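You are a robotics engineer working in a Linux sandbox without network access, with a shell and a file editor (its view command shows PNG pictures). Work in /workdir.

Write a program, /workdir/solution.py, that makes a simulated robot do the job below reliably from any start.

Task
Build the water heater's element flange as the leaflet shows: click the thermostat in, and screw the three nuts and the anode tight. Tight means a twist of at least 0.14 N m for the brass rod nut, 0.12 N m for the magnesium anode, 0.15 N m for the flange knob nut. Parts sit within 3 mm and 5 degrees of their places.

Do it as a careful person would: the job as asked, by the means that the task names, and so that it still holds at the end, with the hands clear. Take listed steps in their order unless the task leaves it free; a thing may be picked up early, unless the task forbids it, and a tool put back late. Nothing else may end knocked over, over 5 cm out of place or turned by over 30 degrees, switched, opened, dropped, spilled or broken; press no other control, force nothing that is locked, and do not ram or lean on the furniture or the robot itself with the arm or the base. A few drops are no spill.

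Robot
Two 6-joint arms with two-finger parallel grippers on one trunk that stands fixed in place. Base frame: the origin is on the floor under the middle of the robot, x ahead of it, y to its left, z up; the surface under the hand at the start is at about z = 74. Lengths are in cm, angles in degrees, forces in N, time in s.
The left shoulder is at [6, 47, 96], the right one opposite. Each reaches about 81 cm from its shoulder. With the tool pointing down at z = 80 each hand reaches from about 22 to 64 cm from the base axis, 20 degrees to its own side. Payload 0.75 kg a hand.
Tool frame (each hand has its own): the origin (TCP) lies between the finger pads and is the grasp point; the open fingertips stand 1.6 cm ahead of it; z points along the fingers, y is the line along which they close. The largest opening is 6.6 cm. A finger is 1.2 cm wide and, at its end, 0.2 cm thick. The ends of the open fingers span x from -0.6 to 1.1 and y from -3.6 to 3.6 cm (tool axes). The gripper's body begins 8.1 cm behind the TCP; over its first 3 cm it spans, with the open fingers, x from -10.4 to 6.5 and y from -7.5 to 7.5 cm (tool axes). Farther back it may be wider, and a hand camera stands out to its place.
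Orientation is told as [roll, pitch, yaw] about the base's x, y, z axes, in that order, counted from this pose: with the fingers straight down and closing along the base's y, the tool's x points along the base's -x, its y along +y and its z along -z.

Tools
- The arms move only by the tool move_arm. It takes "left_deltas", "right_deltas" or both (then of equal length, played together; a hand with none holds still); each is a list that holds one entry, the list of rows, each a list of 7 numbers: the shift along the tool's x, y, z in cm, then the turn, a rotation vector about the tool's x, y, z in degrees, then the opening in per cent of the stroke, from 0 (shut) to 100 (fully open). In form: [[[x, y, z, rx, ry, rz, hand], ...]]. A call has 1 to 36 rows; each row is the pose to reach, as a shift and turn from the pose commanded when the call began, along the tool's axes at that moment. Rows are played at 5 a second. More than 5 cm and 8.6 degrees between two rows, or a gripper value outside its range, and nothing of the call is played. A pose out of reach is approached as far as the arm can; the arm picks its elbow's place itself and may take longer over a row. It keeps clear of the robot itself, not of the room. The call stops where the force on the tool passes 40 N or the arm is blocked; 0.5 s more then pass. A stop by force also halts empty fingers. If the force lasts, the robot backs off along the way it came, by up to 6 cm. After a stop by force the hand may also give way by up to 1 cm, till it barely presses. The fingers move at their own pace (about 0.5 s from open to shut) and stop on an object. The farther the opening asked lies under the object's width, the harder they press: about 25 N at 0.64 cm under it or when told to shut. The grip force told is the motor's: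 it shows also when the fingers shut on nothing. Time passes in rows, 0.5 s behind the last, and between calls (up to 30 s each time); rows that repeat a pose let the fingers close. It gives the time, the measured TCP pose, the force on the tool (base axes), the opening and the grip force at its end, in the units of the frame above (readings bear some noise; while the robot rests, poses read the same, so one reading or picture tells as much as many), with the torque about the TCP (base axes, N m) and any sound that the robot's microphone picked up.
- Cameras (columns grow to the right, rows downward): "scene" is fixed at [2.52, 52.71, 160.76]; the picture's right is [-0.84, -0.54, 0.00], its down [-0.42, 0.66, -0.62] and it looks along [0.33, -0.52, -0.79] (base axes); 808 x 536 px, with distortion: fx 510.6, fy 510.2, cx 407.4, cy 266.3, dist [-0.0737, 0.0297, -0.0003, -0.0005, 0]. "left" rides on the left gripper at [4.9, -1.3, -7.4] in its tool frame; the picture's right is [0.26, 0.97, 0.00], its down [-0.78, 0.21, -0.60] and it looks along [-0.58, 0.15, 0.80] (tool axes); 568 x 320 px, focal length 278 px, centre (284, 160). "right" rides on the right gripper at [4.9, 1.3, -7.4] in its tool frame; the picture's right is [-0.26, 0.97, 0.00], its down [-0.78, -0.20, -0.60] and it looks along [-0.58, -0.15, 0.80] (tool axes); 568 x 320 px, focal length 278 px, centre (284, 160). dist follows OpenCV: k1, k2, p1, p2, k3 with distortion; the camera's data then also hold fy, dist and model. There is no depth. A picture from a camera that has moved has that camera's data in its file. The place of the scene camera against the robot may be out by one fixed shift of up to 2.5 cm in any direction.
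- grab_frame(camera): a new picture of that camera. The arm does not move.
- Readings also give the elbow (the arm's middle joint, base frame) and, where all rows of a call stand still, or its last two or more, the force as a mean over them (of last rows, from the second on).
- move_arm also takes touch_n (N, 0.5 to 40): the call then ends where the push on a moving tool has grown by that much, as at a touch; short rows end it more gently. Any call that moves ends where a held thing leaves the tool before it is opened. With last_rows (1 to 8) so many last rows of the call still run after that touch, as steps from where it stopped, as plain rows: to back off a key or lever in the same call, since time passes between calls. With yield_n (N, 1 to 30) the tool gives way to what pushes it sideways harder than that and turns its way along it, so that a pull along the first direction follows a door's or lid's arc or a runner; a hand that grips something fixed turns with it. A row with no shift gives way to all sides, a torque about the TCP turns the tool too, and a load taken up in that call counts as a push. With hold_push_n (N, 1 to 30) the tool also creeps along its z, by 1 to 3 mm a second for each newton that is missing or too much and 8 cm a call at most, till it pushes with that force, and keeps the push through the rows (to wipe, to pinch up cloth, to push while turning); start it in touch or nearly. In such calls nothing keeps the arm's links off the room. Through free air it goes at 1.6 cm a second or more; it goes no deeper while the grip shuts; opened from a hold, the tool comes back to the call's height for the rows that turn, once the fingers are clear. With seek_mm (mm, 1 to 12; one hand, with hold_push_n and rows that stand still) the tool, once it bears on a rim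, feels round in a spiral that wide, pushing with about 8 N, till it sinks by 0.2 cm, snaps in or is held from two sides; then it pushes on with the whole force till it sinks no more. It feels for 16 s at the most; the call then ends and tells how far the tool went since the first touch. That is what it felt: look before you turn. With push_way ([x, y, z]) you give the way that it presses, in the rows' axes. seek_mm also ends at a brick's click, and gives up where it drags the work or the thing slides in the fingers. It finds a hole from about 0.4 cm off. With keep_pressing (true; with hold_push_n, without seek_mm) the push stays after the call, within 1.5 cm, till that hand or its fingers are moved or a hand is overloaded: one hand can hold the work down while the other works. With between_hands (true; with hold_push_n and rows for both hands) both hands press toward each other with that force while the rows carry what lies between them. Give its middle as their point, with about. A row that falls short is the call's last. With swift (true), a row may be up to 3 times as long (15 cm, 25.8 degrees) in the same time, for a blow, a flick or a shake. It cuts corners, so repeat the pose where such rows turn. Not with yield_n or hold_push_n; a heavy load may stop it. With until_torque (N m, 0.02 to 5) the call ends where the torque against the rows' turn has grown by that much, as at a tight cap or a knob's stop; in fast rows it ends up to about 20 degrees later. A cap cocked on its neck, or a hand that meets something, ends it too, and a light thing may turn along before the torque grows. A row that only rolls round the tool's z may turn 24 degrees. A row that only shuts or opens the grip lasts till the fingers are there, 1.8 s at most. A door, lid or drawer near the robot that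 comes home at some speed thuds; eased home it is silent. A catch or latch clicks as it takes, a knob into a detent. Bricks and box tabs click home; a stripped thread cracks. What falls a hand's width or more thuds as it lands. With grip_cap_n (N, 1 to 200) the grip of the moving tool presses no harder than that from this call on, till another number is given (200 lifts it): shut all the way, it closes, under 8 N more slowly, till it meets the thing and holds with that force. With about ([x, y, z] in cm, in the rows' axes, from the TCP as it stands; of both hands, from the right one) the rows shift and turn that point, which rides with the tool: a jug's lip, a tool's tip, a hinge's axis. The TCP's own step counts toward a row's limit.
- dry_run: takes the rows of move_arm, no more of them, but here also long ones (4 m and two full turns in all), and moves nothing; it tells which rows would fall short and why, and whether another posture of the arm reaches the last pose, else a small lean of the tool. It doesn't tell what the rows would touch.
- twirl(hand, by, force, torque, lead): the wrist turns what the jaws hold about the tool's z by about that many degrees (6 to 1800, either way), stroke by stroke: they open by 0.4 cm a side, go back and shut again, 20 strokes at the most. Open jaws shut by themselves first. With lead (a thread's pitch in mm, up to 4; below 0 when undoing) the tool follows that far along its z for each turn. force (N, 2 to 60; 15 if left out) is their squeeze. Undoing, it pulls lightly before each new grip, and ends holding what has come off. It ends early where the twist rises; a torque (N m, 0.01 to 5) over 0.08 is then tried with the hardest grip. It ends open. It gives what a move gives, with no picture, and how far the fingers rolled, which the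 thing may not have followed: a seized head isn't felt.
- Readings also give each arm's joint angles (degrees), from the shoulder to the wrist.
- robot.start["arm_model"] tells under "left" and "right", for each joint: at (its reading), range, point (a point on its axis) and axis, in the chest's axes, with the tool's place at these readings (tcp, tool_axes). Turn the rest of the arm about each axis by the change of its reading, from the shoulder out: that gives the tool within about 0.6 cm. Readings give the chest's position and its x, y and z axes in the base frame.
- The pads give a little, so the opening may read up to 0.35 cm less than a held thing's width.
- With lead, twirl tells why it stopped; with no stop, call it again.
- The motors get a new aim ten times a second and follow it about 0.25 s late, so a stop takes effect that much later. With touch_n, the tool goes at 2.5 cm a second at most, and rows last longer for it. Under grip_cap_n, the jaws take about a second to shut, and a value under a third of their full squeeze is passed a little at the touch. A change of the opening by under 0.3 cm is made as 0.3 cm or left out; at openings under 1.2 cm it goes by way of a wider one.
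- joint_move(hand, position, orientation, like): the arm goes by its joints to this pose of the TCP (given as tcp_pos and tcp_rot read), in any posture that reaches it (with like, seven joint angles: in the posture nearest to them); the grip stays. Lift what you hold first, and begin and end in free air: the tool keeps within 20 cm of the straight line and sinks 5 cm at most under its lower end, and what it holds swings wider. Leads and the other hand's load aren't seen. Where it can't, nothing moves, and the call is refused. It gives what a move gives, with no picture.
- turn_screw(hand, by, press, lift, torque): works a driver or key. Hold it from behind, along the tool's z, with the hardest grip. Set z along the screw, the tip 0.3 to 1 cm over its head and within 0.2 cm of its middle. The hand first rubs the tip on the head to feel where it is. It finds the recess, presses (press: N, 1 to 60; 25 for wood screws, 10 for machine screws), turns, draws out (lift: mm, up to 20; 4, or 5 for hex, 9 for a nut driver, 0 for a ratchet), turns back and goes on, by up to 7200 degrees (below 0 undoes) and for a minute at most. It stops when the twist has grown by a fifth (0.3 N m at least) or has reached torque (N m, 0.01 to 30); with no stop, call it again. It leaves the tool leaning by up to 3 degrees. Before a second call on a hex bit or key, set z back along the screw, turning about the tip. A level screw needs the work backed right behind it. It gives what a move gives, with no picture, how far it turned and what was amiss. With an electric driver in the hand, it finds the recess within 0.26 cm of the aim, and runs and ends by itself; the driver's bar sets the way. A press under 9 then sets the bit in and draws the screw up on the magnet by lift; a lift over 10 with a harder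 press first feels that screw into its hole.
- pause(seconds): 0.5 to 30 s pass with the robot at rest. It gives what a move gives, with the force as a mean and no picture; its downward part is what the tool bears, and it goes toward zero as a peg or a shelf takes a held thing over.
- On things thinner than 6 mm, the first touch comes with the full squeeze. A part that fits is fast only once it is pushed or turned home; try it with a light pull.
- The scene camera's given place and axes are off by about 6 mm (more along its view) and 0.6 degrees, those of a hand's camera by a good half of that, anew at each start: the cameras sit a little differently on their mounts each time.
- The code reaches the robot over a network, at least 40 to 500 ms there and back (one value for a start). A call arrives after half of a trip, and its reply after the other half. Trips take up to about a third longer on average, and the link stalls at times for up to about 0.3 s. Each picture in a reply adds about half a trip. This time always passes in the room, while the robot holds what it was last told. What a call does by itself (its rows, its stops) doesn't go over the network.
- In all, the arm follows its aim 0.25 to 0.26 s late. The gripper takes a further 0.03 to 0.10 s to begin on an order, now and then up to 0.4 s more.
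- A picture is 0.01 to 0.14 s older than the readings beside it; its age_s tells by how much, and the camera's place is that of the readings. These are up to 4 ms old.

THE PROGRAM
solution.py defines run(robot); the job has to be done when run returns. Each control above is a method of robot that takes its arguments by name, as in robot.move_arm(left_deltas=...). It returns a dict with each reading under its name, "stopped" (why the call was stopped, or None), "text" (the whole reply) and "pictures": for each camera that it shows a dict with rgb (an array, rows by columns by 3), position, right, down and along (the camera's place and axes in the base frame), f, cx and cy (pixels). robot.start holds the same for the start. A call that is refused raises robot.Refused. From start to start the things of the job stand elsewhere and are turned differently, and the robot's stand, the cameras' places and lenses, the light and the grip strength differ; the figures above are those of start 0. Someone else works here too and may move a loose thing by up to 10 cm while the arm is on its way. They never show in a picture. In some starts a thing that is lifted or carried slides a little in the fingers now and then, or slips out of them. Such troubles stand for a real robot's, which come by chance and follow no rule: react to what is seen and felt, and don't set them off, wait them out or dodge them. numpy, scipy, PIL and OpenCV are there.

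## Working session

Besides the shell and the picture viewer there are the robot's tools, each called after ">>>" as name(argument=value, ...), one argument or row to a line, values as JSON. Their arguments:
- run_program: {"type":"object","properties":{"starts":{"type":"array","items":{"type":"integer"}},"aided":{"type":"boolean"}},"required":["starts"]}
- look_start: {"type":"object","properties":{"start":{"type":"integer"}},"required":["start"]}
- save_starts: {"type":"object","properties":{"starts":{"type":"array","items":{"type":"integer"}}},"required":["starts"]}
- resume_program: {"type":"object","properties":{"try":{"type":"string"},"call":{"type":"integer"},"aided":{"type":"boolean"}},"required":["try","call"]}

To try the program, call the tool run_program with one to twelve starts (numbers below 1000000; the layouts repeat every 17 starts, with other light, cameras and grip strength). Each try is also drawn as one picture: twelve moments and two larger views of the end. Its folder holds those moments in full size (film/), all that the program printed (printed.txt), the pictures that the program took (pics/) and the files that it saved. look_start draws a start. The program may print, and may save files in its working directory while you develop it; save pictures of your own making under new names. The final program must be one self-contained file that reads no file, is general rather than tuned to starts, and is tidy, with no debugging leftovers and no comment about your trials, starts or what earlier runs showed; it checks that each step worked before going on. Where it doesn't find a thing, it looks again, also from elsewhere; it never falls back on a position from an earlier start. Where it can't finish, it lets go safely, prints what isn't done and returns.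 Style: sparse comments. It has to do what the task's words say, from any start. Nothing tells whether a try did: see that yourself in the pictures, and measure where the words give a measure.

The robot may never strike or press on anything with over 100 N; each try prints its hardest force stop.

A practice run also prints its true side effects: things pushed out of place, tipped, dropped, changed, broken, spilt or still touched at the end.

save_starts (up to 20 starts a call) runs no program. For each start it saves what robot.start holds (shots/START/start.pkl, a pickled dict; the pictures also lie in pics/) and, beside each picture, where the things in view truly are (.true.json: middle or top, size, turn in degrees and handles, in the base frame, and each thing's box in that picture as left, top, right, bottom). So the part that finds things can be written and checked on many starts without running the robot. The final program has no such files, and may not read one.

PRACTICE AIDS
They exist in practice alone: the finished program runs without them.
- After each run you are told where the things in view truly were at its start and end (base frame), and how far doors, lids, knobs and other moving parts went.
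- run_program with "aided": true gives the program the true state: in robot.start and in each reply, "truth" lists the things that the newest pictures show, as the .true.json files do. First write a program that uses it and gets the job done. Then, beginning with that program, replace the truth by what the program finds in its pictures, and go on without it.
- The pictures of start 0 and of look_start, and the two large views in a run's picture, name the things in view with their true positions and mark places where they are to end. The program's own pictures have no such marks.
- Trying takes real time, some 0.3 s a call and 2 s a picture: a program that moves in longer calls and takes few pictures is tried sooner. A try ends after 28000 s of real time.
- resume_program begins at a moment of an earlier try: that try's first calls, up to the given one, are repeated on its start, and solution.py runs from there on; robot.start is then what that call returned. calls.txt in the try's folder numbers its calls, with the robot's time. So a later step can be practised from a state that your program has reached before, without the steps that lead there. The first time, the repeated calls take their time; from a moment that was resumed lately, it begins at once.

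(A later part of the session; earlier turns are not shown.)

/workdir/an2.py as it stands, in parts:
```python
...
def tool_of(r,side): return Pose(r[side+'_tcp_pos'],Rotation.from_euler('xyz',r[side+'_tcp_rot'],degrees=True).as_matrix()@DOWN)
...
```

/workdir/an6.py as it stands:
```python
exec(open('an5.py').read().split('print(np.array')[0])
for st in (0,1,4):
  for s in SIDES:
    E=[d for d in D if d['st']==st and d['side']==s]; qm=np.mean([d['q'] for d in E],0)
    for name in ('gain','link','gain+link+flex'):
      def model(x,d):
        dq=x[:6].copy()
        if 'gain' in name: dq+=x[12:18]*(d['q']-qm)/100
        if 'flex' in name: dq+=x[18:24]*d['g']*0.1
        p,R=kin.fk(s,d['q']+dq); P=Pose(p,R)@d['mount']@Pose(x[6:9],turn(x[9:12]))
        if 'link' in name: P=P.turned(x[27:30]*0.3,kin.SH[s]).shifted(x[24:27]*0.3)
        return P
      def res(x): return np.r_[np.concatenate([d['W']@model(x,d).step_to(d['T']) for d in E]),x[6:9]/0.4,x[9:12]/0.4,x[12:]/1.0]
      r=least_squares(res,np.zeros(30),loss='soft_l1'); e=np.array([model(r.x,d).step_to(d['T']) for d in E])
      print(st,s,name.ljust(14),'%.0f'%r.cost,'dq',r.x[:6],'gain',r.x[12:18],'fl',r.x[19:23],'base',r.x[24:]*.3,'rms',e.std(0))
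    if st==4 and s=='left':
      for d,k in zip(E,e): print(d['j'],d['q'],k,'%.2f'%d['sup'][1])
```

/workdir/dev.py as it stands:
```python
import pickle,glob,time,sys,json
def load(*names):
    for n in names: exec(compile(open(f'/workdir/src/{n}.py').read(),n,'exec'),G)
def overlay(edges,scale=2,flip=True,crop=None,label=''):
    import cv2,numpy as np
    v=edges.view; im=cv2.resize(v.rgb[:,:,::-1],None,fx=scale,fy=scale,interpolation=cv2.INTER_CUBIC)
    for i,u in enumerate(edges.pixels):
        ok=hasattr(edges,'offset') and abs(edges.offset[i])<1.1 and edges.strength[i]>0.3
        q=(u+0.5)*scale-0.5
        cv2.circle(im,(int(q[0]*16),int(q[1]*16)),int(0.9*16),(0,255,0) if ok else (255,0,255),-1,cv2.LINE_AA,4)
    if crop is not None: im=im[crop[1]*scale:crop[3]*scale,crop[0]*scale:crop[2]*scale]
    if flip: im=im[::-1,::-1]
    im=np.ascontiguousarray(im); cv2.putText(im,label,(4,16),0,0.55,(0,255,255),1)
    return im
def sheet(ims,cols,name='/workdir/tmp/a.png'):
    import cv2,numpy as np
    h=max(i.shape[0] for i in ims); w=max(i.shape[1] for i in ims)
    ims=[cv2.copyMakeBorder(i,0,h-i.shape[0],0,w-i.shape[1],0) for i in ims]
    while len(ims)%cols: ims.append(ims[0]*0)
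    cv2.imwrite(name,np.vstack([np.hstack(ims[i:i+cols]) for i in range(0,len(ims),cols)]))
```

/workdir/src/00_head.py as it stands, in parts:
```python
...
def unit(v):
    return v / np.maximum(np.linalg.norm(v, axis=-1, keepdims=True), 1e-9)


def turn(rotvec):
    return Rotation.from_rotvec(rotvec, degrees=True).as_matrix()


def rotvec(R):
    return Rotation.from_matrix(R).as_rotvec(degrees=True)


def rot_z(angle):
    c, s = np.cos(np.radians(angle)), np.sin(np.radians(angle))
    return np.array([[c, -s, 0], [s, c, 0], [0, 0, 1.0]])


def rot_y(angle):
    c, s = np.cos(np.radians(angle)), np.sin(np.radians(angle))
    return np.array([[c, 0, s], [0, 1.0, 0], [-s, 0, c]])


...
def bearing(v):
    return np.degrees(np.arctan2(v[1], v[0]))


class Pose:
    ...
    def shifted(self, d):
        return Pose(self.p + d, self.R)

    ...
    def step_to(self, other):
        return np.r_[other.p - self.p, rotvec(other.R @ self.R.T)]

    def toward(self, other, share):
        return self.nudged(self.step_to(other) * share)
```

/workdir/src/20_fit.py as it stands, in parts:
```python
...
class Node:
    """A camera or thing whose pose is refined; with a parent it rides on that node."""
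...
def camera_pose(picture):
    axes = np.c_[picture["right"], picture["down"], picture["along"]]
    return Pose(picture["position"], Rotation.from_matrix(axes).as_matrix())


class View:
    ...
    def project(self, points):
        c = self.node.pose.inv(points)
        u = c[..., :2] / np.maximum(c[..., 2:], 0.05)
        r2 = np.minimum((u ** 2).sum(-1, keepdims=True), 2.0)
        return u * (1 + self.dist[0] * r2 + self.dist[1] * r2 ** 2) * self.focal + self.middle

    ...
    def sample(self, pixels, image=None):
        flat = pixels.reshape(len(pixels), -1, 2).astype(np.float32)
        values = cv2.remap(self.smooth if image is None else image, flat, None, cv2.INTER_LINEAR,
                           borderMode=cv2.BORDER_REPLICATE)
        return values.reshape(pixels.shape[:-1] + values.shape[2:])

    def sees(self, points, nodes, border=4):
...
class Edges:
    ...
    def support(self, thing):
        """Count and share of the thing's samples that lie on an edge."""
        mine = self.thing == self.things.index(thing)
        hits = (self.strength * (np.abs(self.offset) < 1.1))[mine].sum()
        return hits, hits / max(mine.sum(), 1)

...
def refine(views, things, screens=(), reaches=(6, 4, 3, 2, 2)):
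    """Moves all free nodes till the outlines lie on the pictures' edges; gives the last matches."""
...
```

View /workdir/tmp/a.png

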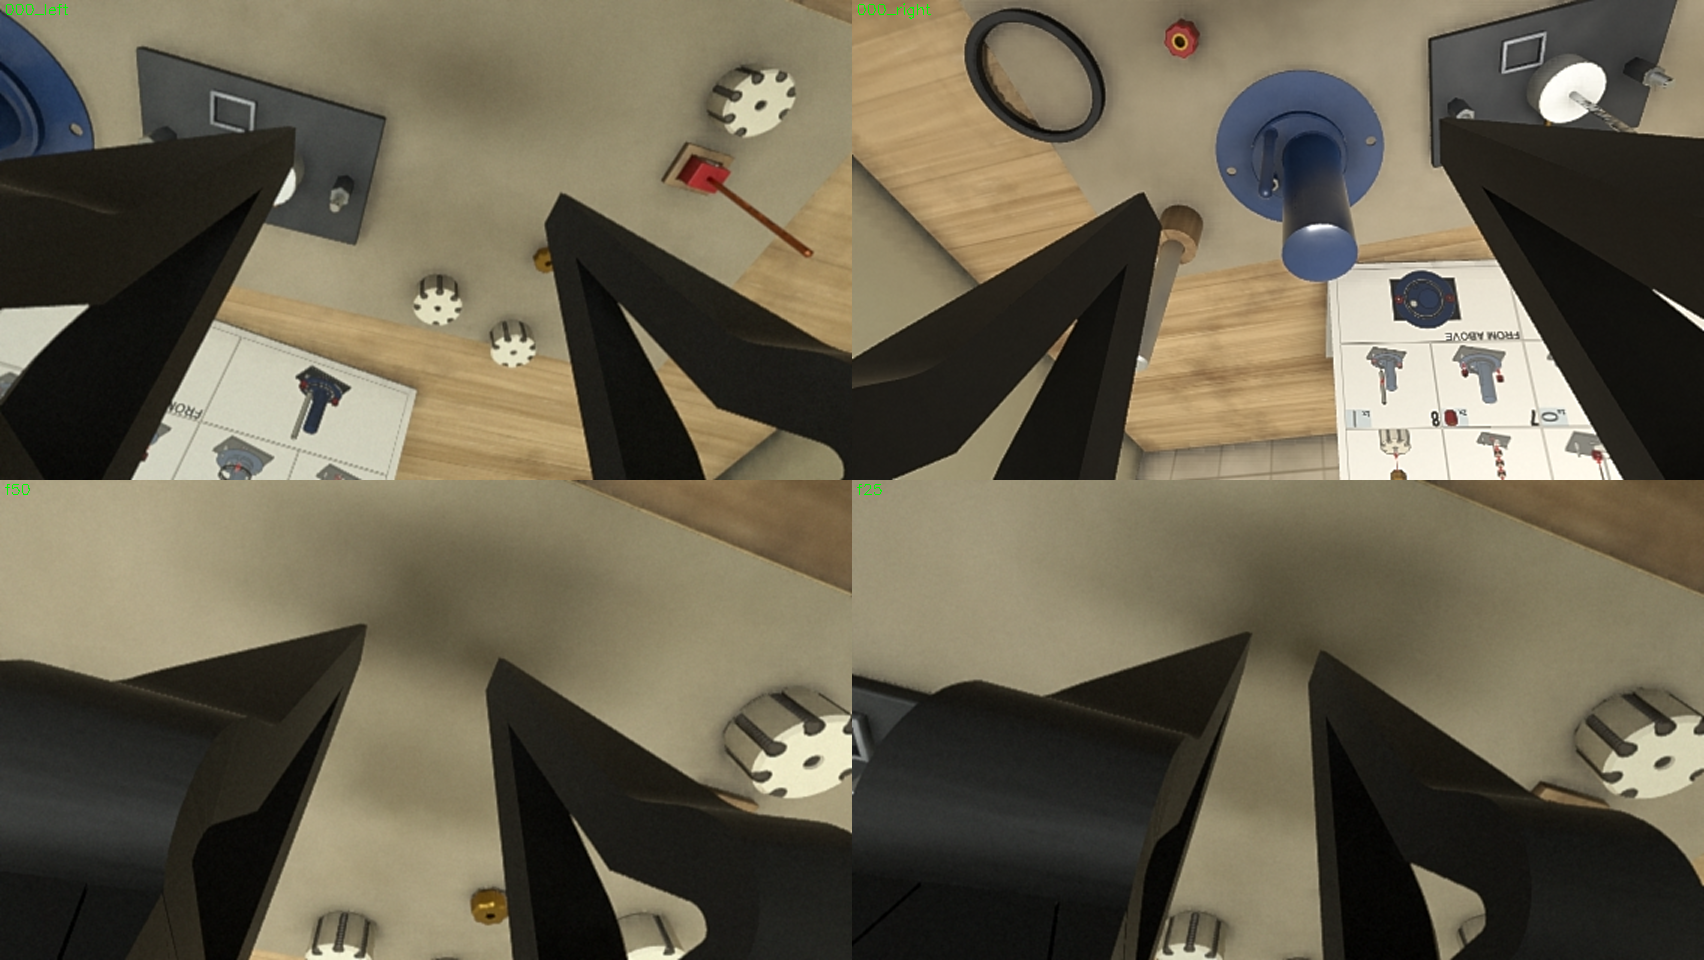

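```bash
cd /workdir && cat > an8.py <<'E'
from an2 import *
from scipy.optimize import least_squares
np.set_printoptions(precision=3,suppress=True)
cases=[]
for st in range(17):
    d=pickle.load(open(f'shots/{st}/start.pkl','rb'))
    for s in SIDES:
        pic=d['pictures'][s]; cases.append(dict(pic=pic,mount=tool_of(d,s).inv@camera_pose(pic),w=d[s+'_opening'],id=len(cases),s=s))
print(cases[0]['pic']['right'],[ (c['mount'].p,rotvec(c['mount'].R)) for c in cases[:6]])
for f,w in (('f25',None),('f50',None),('f75',None),('f100',None)):
    d=pickle.load(open(f'runs/006_start0/{f}.pkl','rb')); print(f,list(d))
    cases.append(dict(pic=d['pictures']['left'],mount=cases[0]['mount'],w=6.6*int(f[1:])/100,id=0,s='left'))
def lines(g,w):
    L=[]
    for s in(1,-1):
        m=vec(1,s,1); h=vec(0,w/2,0)
        A=(g[0:3]+h)*m; B=(g[3:6]+h)*m
        L+=[(A,B),(A,A+vec(g[6],g[7],-1)*m*3.0),(B,B+vec(g[8],g[9],-1)*m*2.5)]
    return L
g=vec(-0.6,0,1.6,0.6,0,1.6,-0.32,0,0.32,0.4); X=np.zeros((34,6))
def view(c,x): c['v'].node.local=c['mount']@Pose(x[:3],turn(x[3:])); return c['v']
for c in cases: c['v']=View(c['pic'],Node(c['mount']))
def collect(c,reach):
    v=view(c,X[c['id']]); out=[]
    for k,(a,b) in enumerate(lines(g,c['w'])):
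        pa,pb=v.project(np.array([a,b])); n=max(3,int(np.linalg.norm(pb-pa)/4)); t=np.linspace(0.15,0.85,n)[:,None]; P=pa+(pb-pa)*t
        nn=unit(pb-pa)[::-1]*[1,-1]; inside=v.project(vec(0,np.sign(a[1])*(c['w']/2+0.15),0.3)[None])[0]
        if (inside-pa)@nn>0: nn=-nn
        sr=np.arange(-reach,reach,0.25); prof=v.sample(P[:,None]+nn*sr[:,None]).mean(-1); r=prof[:,4:]-prof[:,:-4]
        r=r*(prof[:,:-4]<70); i=r.argmax(1); ok=r.max(1)>10
        out.append((P+nn*sr[i+2][:,None])[ok])
    c['pts']=out
def resid(c,g,x):
    v=view(c,x); r=[]
    for P,(a,b) in zip(c['pts'],lines(g,c['w'])):
        pa,pb=v.project(np.array([a,b])); r.append((P-pa)@(unit(pb-pa)[::-1]*[1,-1]))
    return np.concatenate(r)
for it,reach in enumerate((22,16,10,6,4,3)):
    for c in cases: collect(c,reach)
    for inner in range(3):
        n=10+34*6; H=np.zeros((n,n)); b=np.zeros(n); rs=[]
        for c in cases:
            x=X[c['id']]; r=resid(c,g,x); rs.append(np.median(abs(r)))
            J=np.array([(resid(c,g+1e-4*e[:10],x+1e-4*e[10:])-r)/1e-4 for e in np.eye(16)]).T
            w=1/(1+(r/(reach/(3+inner*2)))**2)**2; idx=np.r_[:10,10+6*c['id']:16+6*c['id']]
            H[np.ix_(idx,idx)]+=J.T@(J*w[:,None]); b[idx]-=J.T@(w*r)
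        pri=np.r_[[1,1,1,1,1,1,1,1e4,1,1],np.tile(vec(.3,.3,.6,.35,.35,.35)**-2,34)]
        b[10:]-=pri[10:]*X.ravel(); d=np.linalg.solve(H+np.diag(pri),b); g+=d[:10]; X+=d[10:].reshape(-1,6)
    print(g,np.mean(rs),np.max(rs))
print(X.mean(0),X.std(0)); print(X[[0,1,2,3,8,9]]); print(np.round(rs,2))
E
python an8.py; python an6.py 2>/dev/null | head -0; python an5.py | grep base
```

```text
[-0.254  0.967  0.012] [(array([ 4.963, -1.37 , -7.413]), array([-31.109, -23.938,  72.364])), (array([ 4.894,  1.258, -7.513]), array([-25.591, -33.407, 100.702])), (array([ 4.841, -1.281, -7.212]), array([-31.11 , -24.104,  72.423])), (array([ 4.895,  1.251, -7.494]), array([-25.643, -33.409, 100.788])), (array([ 4.731, -1.248, -7.402]), array([-31.191, -24.037,  72.447])), (array([ 4.841,  1.311, -7.459]), array([-25.785, -33.485, 100.716]))]
f25 ['stopped', 'text', 'taken', 'truth', 'pictures']
f50 ['stopped', 'text', 'taken', 'truth', 'pictures']
f75 ['stopped', 'text', 'taken', 'truth', 'pictures']
f100 ['stopped', 'text', 'taken', 'truth', 'pictures']
[-0.275  0.046  1.612  0.749  0.041  1.884 -0.338  0.089  0.187  0.504] 0.3175887881452281 0.8443813175385486
[-0.212  0.026  1.654  0.791  0.066  1.745 -0.348  0.095  0.19   0.477] 0.23451526002870532 0.47270539600782024
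[-0.214  0.027  1.642  0.786  0.069  1.742 -0.352  0.096  0.193  0.467] 0.21975460007036726 0.42667645167471696
[-0.215  0.028  1.643  0.789  0.067  1.73  -0.35   0.095  0.19   0.475] 0.21316831150097598 0.2767158455415601
[-0.21   0.027  1.625  0.793  0.067  1.711 -0.351  0.095  0.191  0.471] 0.22469183285030944 0.4557863449068912
[-0.211  0.028  1.625  0.792  0.069  1.712 -0.35   0.095  0.189  0.477] 0.2184613177856494 0.2647494157865514
[-0.046 -0.011 -0.031  0.011 -0.023  0.029] [0.219 0.188 0.44  0.064 0.078 0.219]
[[ 0.07   0.026 -0.238 -0.039 -0.194 -0.11 ]
 [-0.255 -0.211  0.778 -0.006 -0.107  0.314]
 [ 0.255  0.043 -1.004 -0.047  0.094  0.087]
 [-0.054 -0.158 -0.39  -0.001 -0.    -0.082]
 [-0.006  0.375 -0.253 -0.071 -0.023  0.296]
 [-0.06  -0.152  0.675  0.11  -0.191  0.345]]
[0.21 0.22 0.21 0.25 0.24 0.26 0.19 0.23 0.24 0.19 0.23 0.2  0.22 0.18 0.24 0.24 0.19 0.23 0.22 0.23 0.21 0.19 0.22 0.19 0.25 0.21 0.22 0.21 0.23 0.22 0.24 0.21 0.23 0.04 0.25 0.26 0.26 0.22]
0 left base         90 dq [-1.8  -0.64  1.21  4.39 -0.64 -1.13] m [ 0.14 -0.17 -0.36 -0.08  0.04  0.01] fl [0. 0. 0. 0. 0.] pl [0. 0.] f 0.00 rms [0.05 0.04 0.12 0.15 0.15 0.08]
0 right base         48 dq [ 1.12  0.4  -0.31 -2.69 -0.66  0.73] m [-0.24 -0.24  0.68 -0.04  0.11  0.03] fl [0. 0. 0. 0. 0.] pl [0. 0.] f 0.00 rms [0.05 0.04 0.04 0.09 0.13 0.06]
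1 left base         240 dq [-1.99 -1.26  1.17  6.15 -1.57  0.97] m [ 0.33 -0.43 -1.07 -0.06 -0.15 -0.09] fl [0. 0. 0. 0. 0.] pl [0. 0.] f 0.00 rms [0.13 0.07 0.12 0.07 0.19 0.08]
1 right base         79 dq [ 0.63  0.71 -0.65 -2.25  0.45  2.75] m [ 0.03 -0.07 -0.44  0.29 -0.22 -0.16] fl [0. 0. 0. 0. 0.] pl [0. 0.] f 0.00 rms [0.03 0.04 0.06 0.07 0.1  0.05]
4 left base         353 dq [-0.32  0.52 -0.21 -0.39  0.34 -3.3 ] m [-0.22  0.47 -0.33  0.26  1.07  0.22] fl [0. 0. 0. 0. 0.] pl [0. 0.] f 0.00 rms [0.11 0.07 0.06 0.3  0.35 0.15]
4 right base         100 dq [-0.39  0.71 -0.78 -0.71  1.72  1.94] m [ 0.16 -0.19  0.57  0.32 -0.4  -0.05] fl [0. 0. 0. 0. 0.] pl [0. 0.] f 0.00 rms [0.1  0.05 0.05 0.08 0.18 0.07]
```

```bash
cd /workdir
cat > src/10_arm.py <<'E'


# ---------------------------------------------------------------- the arms

DOWN = np.diag([-1.0, 1.0, -1.0])
UPPER_ARM, FOREARM, WRIST_TO_TCP = vec(5.955, 0, 30.0), 30.0, 19.97
JOINT_LOW, JOINT_HIGH = vec(-165, -95, 32, -160, 12, -165), vec(165, 66, 160, 160, 118, 165)
STIFFNESS = vec(1.0, 2.0, 2.0, 0.4, 0.6, 0.2)  # N m per degree
FULL_OPENING = 6.6


def tool_turn(heading, tilt):
    """Fingers tipped by tilt from straight down toward the heading, closing level."""
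    return rot_z(heading) @ rot_y(-tilt) @ DOWN


class Trouble(Exception):
    """A step went wrong in a way that another attempt may mend."""


class Arm:
    """One arm in the frame of the work, with its errors, sag and friction learnt as it goes."""

    def __init__(self, robot, side):
        self.robot, self.side, self.sign = robot, side, -1 if side == "left" else 1
        self.shoulder = vec(*robot.start["chest position"]) + [6, -47 * self.sign, 0]
        self.base = Pose()
        # Joint offsets, then shift and turn of the stand, then of the camera on its mount.
        self.errors = np.zeros(18)
        self.doubt = np.diag(np.r_[1.5, 1, 1, 3.5, 1.5, 2.5, 3, 3, 1.5, 0.4, 0.4, 2, [0.06] * 3, [0.15] * 3] ** 2)
        self.sag, self.friction = vec(0, 0.6, 0.4, 0, 0.1, 0), vec(0.2, 0.6, 0.6, 0.4, 0.4, 0.4)
        self.drag_doubt = np.tile(np.diag([0.3, 0.05]), (6, 1, 1))
        self.held = self.command = None
        self.grip, self.grip_cap = FULL_OPENING, 200
        self.read(robot.start)
        self.mount = self.reading.inv @ camera_pose(robot.start["pictures"][side])
        self.aim, self.way, self.push = self.q, np.zeros(6), np.zeros(6)

    def read(self, reply):
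        angles = Rotation.from_euler("xyz", reply[self.side + "_tcp_rot"], degrees=True)
        self.reading = Pose(reply[self.side + "_tcp_pos"], angles.as_matrix() @ DOWN)
        self.q = self.angles(self.reading.shifted(-self.shoulder))
        self.opening, self.reply = reply[self.side + "_opening"], reply

    def links(self, q):
        """Joint axes, elbow, wrist and tool pose, counted from the shoulder."""
        waist = rot_z(self.sign * q[0])
        elbow, forearm = waist @ rot_y(q[1]) @ UPPER_ARM, waist @ rot_y(q[1] + q[2])
        wrist, hand = elbow + FOREARM * forearm[:, 2], forearm @ rot_z(self.sign * q[3]) @ rot_y(q[4])
        axes = [self.sign * UP, waist[:, 1], waist[:, 1], self.sign * forearm[:, 2], hand[:, 1], self.sign * hand[:, 2]]
        return axes, elbow, wrist, Pose(wrist + WRIST_TO_TCP * hand[:, 2], hand @ rot_z(self.sign * q[5]))

    def angles(self, pose):
        wrist, upper = pose.p - WRIST_TO_TCP * pose.R[:, 2], np.linalg.norm(UPPER_ARM)
        bend = np.arccos(np.clip((wrist @ wrist - upper ** 2 - FOREARM ** 2) / (2 * upper * FOREARM), -1, 1))
        fall = np.arctan2(np.hypot(*wrist[:2]), wrist[2]) - np.arctan2(FOREARM * np.sin(bend), upper + FOREARM * np.cos(bend))
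        crank, waist = np.arctan2(UPPER_ARM[0], UPPER_ARM[2]), bearing(wrist)
        M = (rot_z(waist) @ rot_y(np.degrees(fall + bend))).T @ pose.R
        return vec(self.sign * waist, np.degrees(fall - crank), np.degrees(bend + crank), self.sign * bearing(M[:, 2]),
                   np.degrees(np.arccos(np.clip(M[2, 2], -1, 1))), self.sign * bearing([-M[2, 0], M[2, 1]]))

    def calibrate(self, errors):
        self.errors = errors
        self.stand = self.base.inv @ Pose(self.shoulder + errors[6:9], turn(errors[9:12]))
        self.eye = self.mount @ Pose(errors[12:15], turn(errors[15:]))

    def tool_at(self, q):
        return self.stand @ self.links(q + self.errors[:6])[3]

    @property
    def tool(self):
        return self.tool_at(self.q)

    def solve(self, pose):
        return self.angles(self.stand.inv @ pose) - self.errors[:6]

    def slack(self, q):
        """Degrees by which the joints keep off their limits and off full stretch."""
        return np.minimum(np.asarray(q) - JOINT_LOW, JOINT_HIGH - np.asarray(q)).min()

    def line(self, start, end, about=None):
        """Joint path along a straight line, or on an arc that keeps the point about on one."""
        step = start.step_to(end)
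        n = int(max(1, np.linalg.norm(step[:3]) / 1.5, np.linalg.norm(step[3:]) / 4))
        pivot = Pose() if about is None else Pose(start.inv(about))
        return [self.solve((start @ pivot).toward(end @ pivot, k / n) @ pivot.inv) for k in range(1, n + 1)]

    def lean_for(self, force, at=None, twist=0.0):
        """Joint offsets under which the tool presses with a force at a point and twists about the vertical."""
        axes, elbow, wrist, tool = self.links(self.aim)
        point, force = tool.p if at is None else self.stand.inv(at), self.stand.R.T @ force
        pivots = [np.zeros(3), np.zeros(3), elbow, wrist, wrist, wrist]
        return vec(*[a @ (np.cross(point - p, force) / 100 + twist * UP) for a, p in zip(axes, pivots)]) / STIFFNESS

    def anchor(self):
        """Gives the arm a known command; a stop leaves it with an unknown one."""
        self.aim, self.way, self.push = self.q, np.zeros(6), np.zeros(6)
        pose = self.links(self.q - self.sag)[3].shifted(self.shoulder)
        angles = Rotation.from_matrix(pose.R @ DOWN).as_euler("xyz", degrees=True)
        try:
            self.read(self.robot.joint_move(hand=self.side, position=pose.p.tolist(), orientation=angles.tolist()))
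        except self.robot.Refused:
            pass
        self.command = pose

    def play(self, path, pace=2.5, grip=None, push=None, rest=1, free=True, **options):
        """Runs through joint positions at pace cm a row, leading each joint by its sag and friction."""
        if self.command is None:
            self.anchor()
        stations, since = [], self.aim
        for q in path:
            step = self.links(since)[3].step_to(self.links(q)[3])
            length = max(np.linalg.norm(step[:3]), np.linalg.norm(step[3:]) / 2.2, np.abs(q - since).max() / 3)
            n = int(np.ceil(max(length / pace, 1e-3)))
            stations += [since + (q - since) * k / n for k in range(1, n + 1)]
            since = q
        self.grip = self.grip if grip is None else float(np.clip(grip, 0, FULL_OPENING))
        push = np.zeros(6) if push is None else push
        ramp = int(np.abs(push - self.push).max() / 0.8)
        stations += [since] * max(ramp - len(stations), not stations)
        leans = np.linspace(self.push, push, len(stations) + 1)[1:]
        commands, run = [], np.zeros(6)
        for q, lean in zip(stations, leans):
            move = q - self.aim
            run = np.where(move * run < 0, 0, run) + move
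            self.aim, self.way = q, np.clip(self.way + move / 0.04, -1, 1)
            commands.append(self.links(q - self.sag + self.way * self.friction + lean)[3].shifted(self.shoulder))
        self.push = push
        self.send(commands + commands[-1:] * rest, options)
        if free and not push.any():
            self.learn_drag(np.abs(run) > 0.7)

    def send(self, commands, options):
        poses = []
        for before, pose in zip([self.command] + commands, commands):
            step = before.step_to(pose)
            n = int(max(np.linalg.norm(step[:3]) / 4.8, np.linalg.norm(step[3:]) / 8.4)) + 1
            poses += [before.toward(pose, k / n) for k in range(1, n + 1)]
        for first in range(0, len(poses), 36):
            steps = [self.command.inv @ pose for pose in poses[first:first + 36]]
            rows = [np.r_[s.p, rotvec(s.R), 100 * self.grip / FULL_OPENING].tolist() for s in steps]
            reply = self.robot.move_arm(**{self.side + "_deltas": [rows]}, **options)
            self.read(reply)
            self.command = self.command @ steps[-1]
            if reply["stopped"]:
                self.command, self.aim = None, self.q
                raise Trouble(f"the {self.side} arm stopped: {reply['stopped']}")

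    def learn_drag(self, moved):
        """A Kalman step on each moved joint's sag and friction."""
        miss = self.q - self.aim
        for j in np.flatnonzero(moved & (np.abs(miss) < 4)):
            P, h = self.drag_doubt[j] + np.diag([0.01, 0.001]), vec(1, -self.way[j])
            gain = P @ h / (h @ P @ h + 0.002)
            self.sag[j] += gain[0] * miss[j]
            self.friction[j] = np.clip(self.friction[j] + gain[1] * miss[j], 0.05, 1.3)
            self.drag_doubt[j] = P - np.outer(gain, h @ P)

    def glide(self, pose, **options):
        self.play(self.line(self.tool_at(self.aim), pose), **options)

    def settle(self, pose, tolerance=0.04, point=(0, 0, 0), tries=4):
        """Comes down onto a pose with every joint moving one way, so that friction repeats itself."""
        goal = self.solve(pose)
        onward = self.solve(pose.shifted(-UP)) - goal
        way = np.where(np.abs(onward) > 0.25, np.sign(onward), vec(self.sign, 1, 1, 1, 1, 1))
        back = way * np.maximum(np.abs(onward), vec(0.75, 1.0, 0.8, 0.8, 0.8, 0.8))
        back[1] += max(0.0, pose.p[2] + 0.8 - self.tool_at(goal - back).p[2])
        for _ in range(tries):
            self.play([self.solve(pose.shifted(0.8 * UP)), goal - back, goal - back, goal - back / 2, goal], rest=2)
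            miss = self.tool(point) - pose(point)
            if np.linalg.norm(miss * [1, 1, 0.4]) < tolerance:
                break
        return miss
E
cat > src/25_hand.py <<'E'


# ---------------------------------------------------------------- the shape of the hand

# Cross sections of a finger in the tool frame: z, then its span in x and in y from the opening.
FINGER = np.array([(1.7, -0.2, 0.8, 0.0, 0.2), (-1.3, -1.25, 1.4, 0.25, 1.5), (-3.2, -1.9, 2.2, 0.4, 2.3),
                   (-5.6, -2.8, 2.9, 0.5, 2.7), (-8.0, -2.2, 2.2, 0.0, 2.7)])
BODY_BOXES = (((-2.2, 2.2), (-7.5, 7.5), (-10.6, -8.1)), ((-10.4, -2), (-2.2, 2.2), (-14.5, -9.3)),
              ((-3.5, 3), (-3.2, 3.2), (-24, -10)))


class FingerEdge:
    """A straight edge of a finger; it stands in for a solid when the camera is fitted to its hand."""
    tone, rims, hole, centre, z0, z1 = "dark", ["top"], True, vec(0, 0), 0, 0

    def __init__(self, a, b, outward):
        self.a, self.b, self.outward = a, b, outward

    def outline(self, eye, gap):
        n = int(np.linalg.norm(self.b - self.a) / gap)
        points = self.a + (self.b - self.a) * np.linspace(0.15, 0.85, n)[:, None]
        return np.c_[points, np.tile(np.r_[unit(self.b - self.a), self.outward, 0], (n, 1))]


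def finger_edges(opening):
    edges = []
    for flip in (vec(1, 1, 1), vec(1, -1, 1)):
        a, b = vec(-0.21, opening / 2 + 0.03, 1.625) * flip, vec(0.79, opening / 2 + 0.07, 1.71) * flip
        edges += [FingerEdge(a, b, UP), FingerEdge(a, a + vec(-1.05, 0.285, -3) * flip, vec(-1, -1, 0) * flip),
                  FingerEdge(b, b + vec(0.47, 1.19, -2.5) * flip, vec(1, 1, 0) * flip)]
    return edges


def finger_corners(sections, opening, side):
    return [(x, side * (opening / 2 + y), z) for z, x0, x1, y0, y1 in sections for x in (x0, x1) for y in (y0, y1)]


def hand_screens(opening):
    """Convex pieces of the hand that block a camera's sight."""
    pieces = [finger_corners(FINGER[k:k + 2], opening, side) for k in range(3) for side in (1, -1)]
    pieces += [list(itertools.product(*box)) for box in BODY_BOXES]
    return [np.unique(ConvexHull(p).equations.round(4), axis=0) - [0, 0, 0, 0.1] for p in pieces]


def hand_balls(opening, sign):
    """Balls (x, y, z, radius) that fill the hand, fine at the fingertips."""
    balls = []
    for z in (1.6, 1.1, 0.6, 0.0, -0.7, -1.5, -2.4, -3.4, -4.5, -5.6, -7.0):
        x0, x1, y0, y1 = (np.interp(-z, -FINGER[:, 0], column) for column in FINGER.T[1:])
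        r = (y1 - y0) / 2
        for x in np.linspace(x0 + 0.8 * r, x1 - 0.8 * r, 3 if z > -1 else 4):
            balls += [(x, side * (opening / 2 + y0 + r), z, r) for side in (1, -1)]
    balls += [(x, y, -9.3, 1.5) for x in (-1.0, 1.0) for y in np.linspace(-6.4, 6.4, 8)]
    balls += [(x, y, z, 1.8) for x, z in ((-5, -12.5), (-7.2, -11), (-8.8, -11.8), (-7.8, -13)) for y in (-0.8, 0.8)]
    balls += [(-0.3, 0, z, 3.2) for z in np.arange(-12, -23, -2.5)]
    return np.array(balls + [(5.8, 1.5 * sign, -8.6, 1.4), (3.6, 1.2 * sign, -9, 0.8)])


def fit_mount(arm, pictures):
    """Finds where the camera truly sits from the open fingers in its pictures."""
    camera = Node(arm.mount, [0.3, 0.3, 0.6, 0.3, 0.3, 0.3])
    views = [View(picture, camera) for picture in pictures]
    for view in views:
        view.smooth = np.clip(view.smooth, 30, 70) * 2
    hand = Node(Pose(), solids=finger_edges(arm.opening))
    found = refine(views, [hand], reaches=(22, 16, 10, 6, 4, 3, 2))
    if np.mean([edges.support(hand)[1] for edges in found]) > 0.5:
        arm.mount = camera.pose
    else:
        arm.doubt[12:15, 12:15] = np.eye(3) * 0.4 ** 2
E
cat > t1.py <<'E'
import dev; from dev import *; dev.G=globals(); load('00_head','10_arm','20_fit','25_hand')
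np.set_printoptions(precision=2,suppress=True,linewidth=200)
class Rb: pass
ims=[]
for st in range(17):
    rb=Rb(); rb.start=pickle.load(open(f'shots/{st}/start.pkl','rb'))
    for s in SIDES:
        a=Arm(rb,s); m=a.mount; t=time.time(); fit_mount(a,[rb.start['pictures'][s]]); d=m.inv@a.mount
        if st in(0,1,4) or not d.p.any(): print(st,s,d.p,rotvec(d.R),'%.2f'%(time.time()-t),a.q,a.links(a.q)[3].shifted(a.shoulder).step_to(a.reading))
rb.start=pickle.load(open(f'shots/0/start.pkl','rb')); a=Arm(rb,'left'); fit_mount(a,[rb.start['pictures']['left']])
for f in (0,25,50,100):
    pic=pickle.load(open(f'runs/006_start0/f{f}.pkl','rb'))['pictures']['left']; v=View(pic,Node(a.mount))
    u=np.stack(np.meshgrid(np.arange(2,568,8.),np.arange(2,320,8.)),-1).reshape(-1,2); P=v.node.pose.p+v.ray(u)*30
    seen=v.sees(P,[Node(Pose(),screens=hand_screens(6.6*f/100))],0); im=pic['rgb'][:,:,::-1].copy()
    for x,y in u[~seen].astype(int): im[y:y+2,x:x+2]=(0,255,0)
    ims.append(im)
sheet(ims,2)
E
python t1.py
```

```text
0 left [ 0.01  0.01 -0.15] [ 0.04  0.11 -0.19] 0.01 [51.48 14.68 83.66  0.09 82.5  51.26] [ 0. -0.  0.  0.  0.  0.]
0 right [-0.26 -0.22  0.82] [ 0.03 -0.11  0.39] 0.01 [50.32  7.06 81.96  0.08 91.83 50.12] [ 0.  0.  0.  0. -0.  0.]
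1 left [ 0.26  0.01 -0.88] [0.04 0.07 0.08] 0.01 [20.96 11.82 87.16  0.04 81.96 20.85] [0. 0. 0. 0. 0. 0.]
1 right [-0.05 -0.16 -0.36] [ 0.07 -0.05  0.03] 0.01 [62.   25.6  56.74 -0.03 98.55 61.69] [-0. -0.  0.  0. -0. -0.]
4 left [-0.02  0.34 -0.18] [-0.03  0.    0.29] 0.01 [53.95 25.8  64.92  0.15 90.25 53.65] [ 0. -0.  0. -0. -0. -0.]
4 right [-0.06 -0.18  0.71] [ 0.08 -0.14  0.33] 0.01 [49.99  4.93 79.62 -0.01 96.23 49.78] [-0.  0.  0. -0.  0. -0.]
```

View /workdir/tmp/a.png

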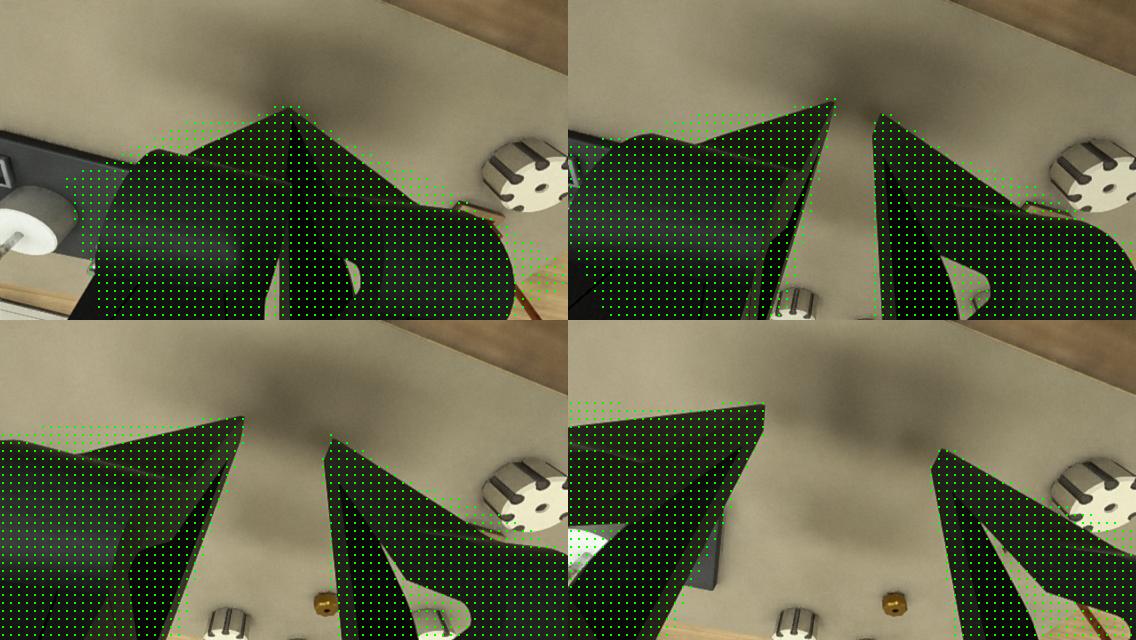

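```bash
cd /workdir && cat > lay.py <<'E'
import json,glob,numpy as np,pickle
def layout(st):
    T=[]
    for f in sorted(glob.glob(f'/workdir/shots/{st}/pics/*.true.json')):
        for t in json.load(open(f))['things']:
            if not any(t['name']==u['name'] and t['centre']==u['centre'] for u in T): T.append(t)
    return T
KIND={'ceramic element block':'block','sheathed flange':'flange','flange gasket':'gasket','stem thermostat':'thermostat','brass rod nut':'nut','flange knob nut':'knob','magnesium anode':'anode','element carrier':'carrier'}
if __name__=='__main__':
  for st in range(17):
    T=layout(st); b=[t for t in T if 'board' in t['name']][0]; C=np.array(b['centre'])+[3,0,0]; s=f'{st} C{C[:2]}'
    for k in ('block','nut','knob','gasket','flange'):
        s+=' '+k[0].upper()+''.join('(%.0f,%.0f%s)'%(*(np.array(t['centre'])-C)[:2],',%d'%t['yaw'] if k=='flange' else ' T%d'%t['tilt'] if t['tilt']>1 else ' low' if t['foot_top_z'][0]<74.8 else '') for t in T if KIND.get(t['name'])==k)
    print(s,[ (t['name'],(np.array(t['centre'])-C).round(0).tolist(),t['size'],t['yaw']) for t in T if t['name'] not in KIND and 'board' not in t['name']])
E
python lay.py
```

```text
0 C[43.5  2.5] B(13,27)(-20,1)(-15,34)(10,18)(2,38) N(2,26) K(-19,-17)(-11,-28) G(-11,-42) F(2,-22,-90) []
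1 C[48.5  2.5] B(10,30)(-22,2 T24)(-2,38)(8,19)(-1,28) N(12,1) K(-20,14)(-16,-42) G(-18,-25) F(2,-22,-90) [('element flange leaflet', [30.0, 6.0, 11.0], [42.0, 19.3, 26.5], -96.0)]
2 C[43.5  2.5] B(-7,40)(-13,-3)(-5,17)(-9,26)(-15,34) N(12,33) K(-20,7)(-20,-31) G(-5,-45 T9) F(2,-21,103) [('element flange leaflet', [30.0, 8.0, 11.0], [42.0, 19.3, 26.5], -99.0)]
3 C[53.5  2.5] B(-17,14)(-11,25)(10,28)(-16,34)(-22,21 T16) N(-13,4) K(12,-35)(-9,-2) G(1,-46 T8) F(2,-22,-90) []
4 C[53.5 -2.5] B(-16,-6)(3,36)(-21,32)(4,26)(-5,43) N(7,18) K(-16,-19)(-13,1) G(-8,-40) F(-4,-21,1) []
5 C[48.5  2.5] B(4,32)(-3,39)(12,2)(-9,26)(-19,8) N(-13,42) K(-14,1)(-19,-7) G(-8,-41) F(2,-22,-90) []
6 C[43.5  2.5] B(-19,20)(-18,38)(-11,5)(5,32)(-4,35) N(-4,29) K(-24,-5 T90)(-14,-7) G(-4,-40) F(2,-22,-90) [('element flange leaflet', [27.0, -4.0, 11.0], [42.0, 19.3, 26.5], -92.0)]
7 C[48.5  2.5] B(-19,1)(-17,25)(-12,7)(-1,29)(7,29) N(11,22) K(-16,-37)(11,-9) G(-3,-44) F(2,-22,-90) []
8 C[48.5 -2.5] B(-5,40)(-16,-7)(-19,36)(-10,14)(3,34) N(-12,7) K(-2,17)(18,-24 T90) G(-16,-35) F(2,-22,-90) [('element flange leaflet', [28.0, 7.0, 11.0], [42.0, 19.3, 26.5], -94.0)]
9 C[43.5  2.5] B(2,29)(-6,39)(13,6)(-10,20)(-13,-3) N(8,34) K(12,-3)(-16,11) G(-17,-36) F(0,-24,80) []
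10 C[48.5  2.5] B(1,36)(-10,-2)(14,-4)(-21,32)(-15,39) N(1,20) K(-16,-34)(-17,-2) G(-18,-24) F(4,-20,164) []
11 C[53.5  2.5] B(2,17)(12,9)(-16,36)(3,37)(-16,6) N(-22,22 T90) K(-20,-10)(2,-45) G(-16,-30) F(5,-22,-78) []
12 C[48.5  2.5] B(-11,23)(-1,21)(-5,43)(-17,-2)(8,25) N(-16,33) K(-12,-43)(7,-44) G(-17,-32) F(2,-22,-90) []
13 C[43.5  2.5] B(-20,-1)(-6,25)(-11,3)(4,19)(-21,24) N(-5,37) K(-7,16)(6,-41) G(-6,-44) F(6,-22,8) []
14 C[48.5  2.5] B(-10,25)(-3,23)(-22,24 T19)(-12,4)(0,34) N(-19,3) K(-12,-3)(-24,-28 T90) G(-11,-41) F(-6,-21,-3) [('element flange leaflet', [31.0, 5.0, 11.0], [42.0, 19.3, 26.5], -94.0)]
15 C[48.5  2.5] B(-17,11)(12,-4)(6,34)(13,18)(1,24) N(-9,-2) K(-16,-1)(-20,-26) G(-11,-40) F(2,-22,-90) [('element flange leaflet', [30.0, -8.0, 11.0], [42.0, 19.3, 26.5], -96.0)]
16 C[48.5 -2.5] B(15,29)(-19,5)(12,8)(-23,12 T15)(7,35) N(-8,17) K(-18,-31)(-14,-14) G(-12,-45 T9) F(4,-24,-13) []
```

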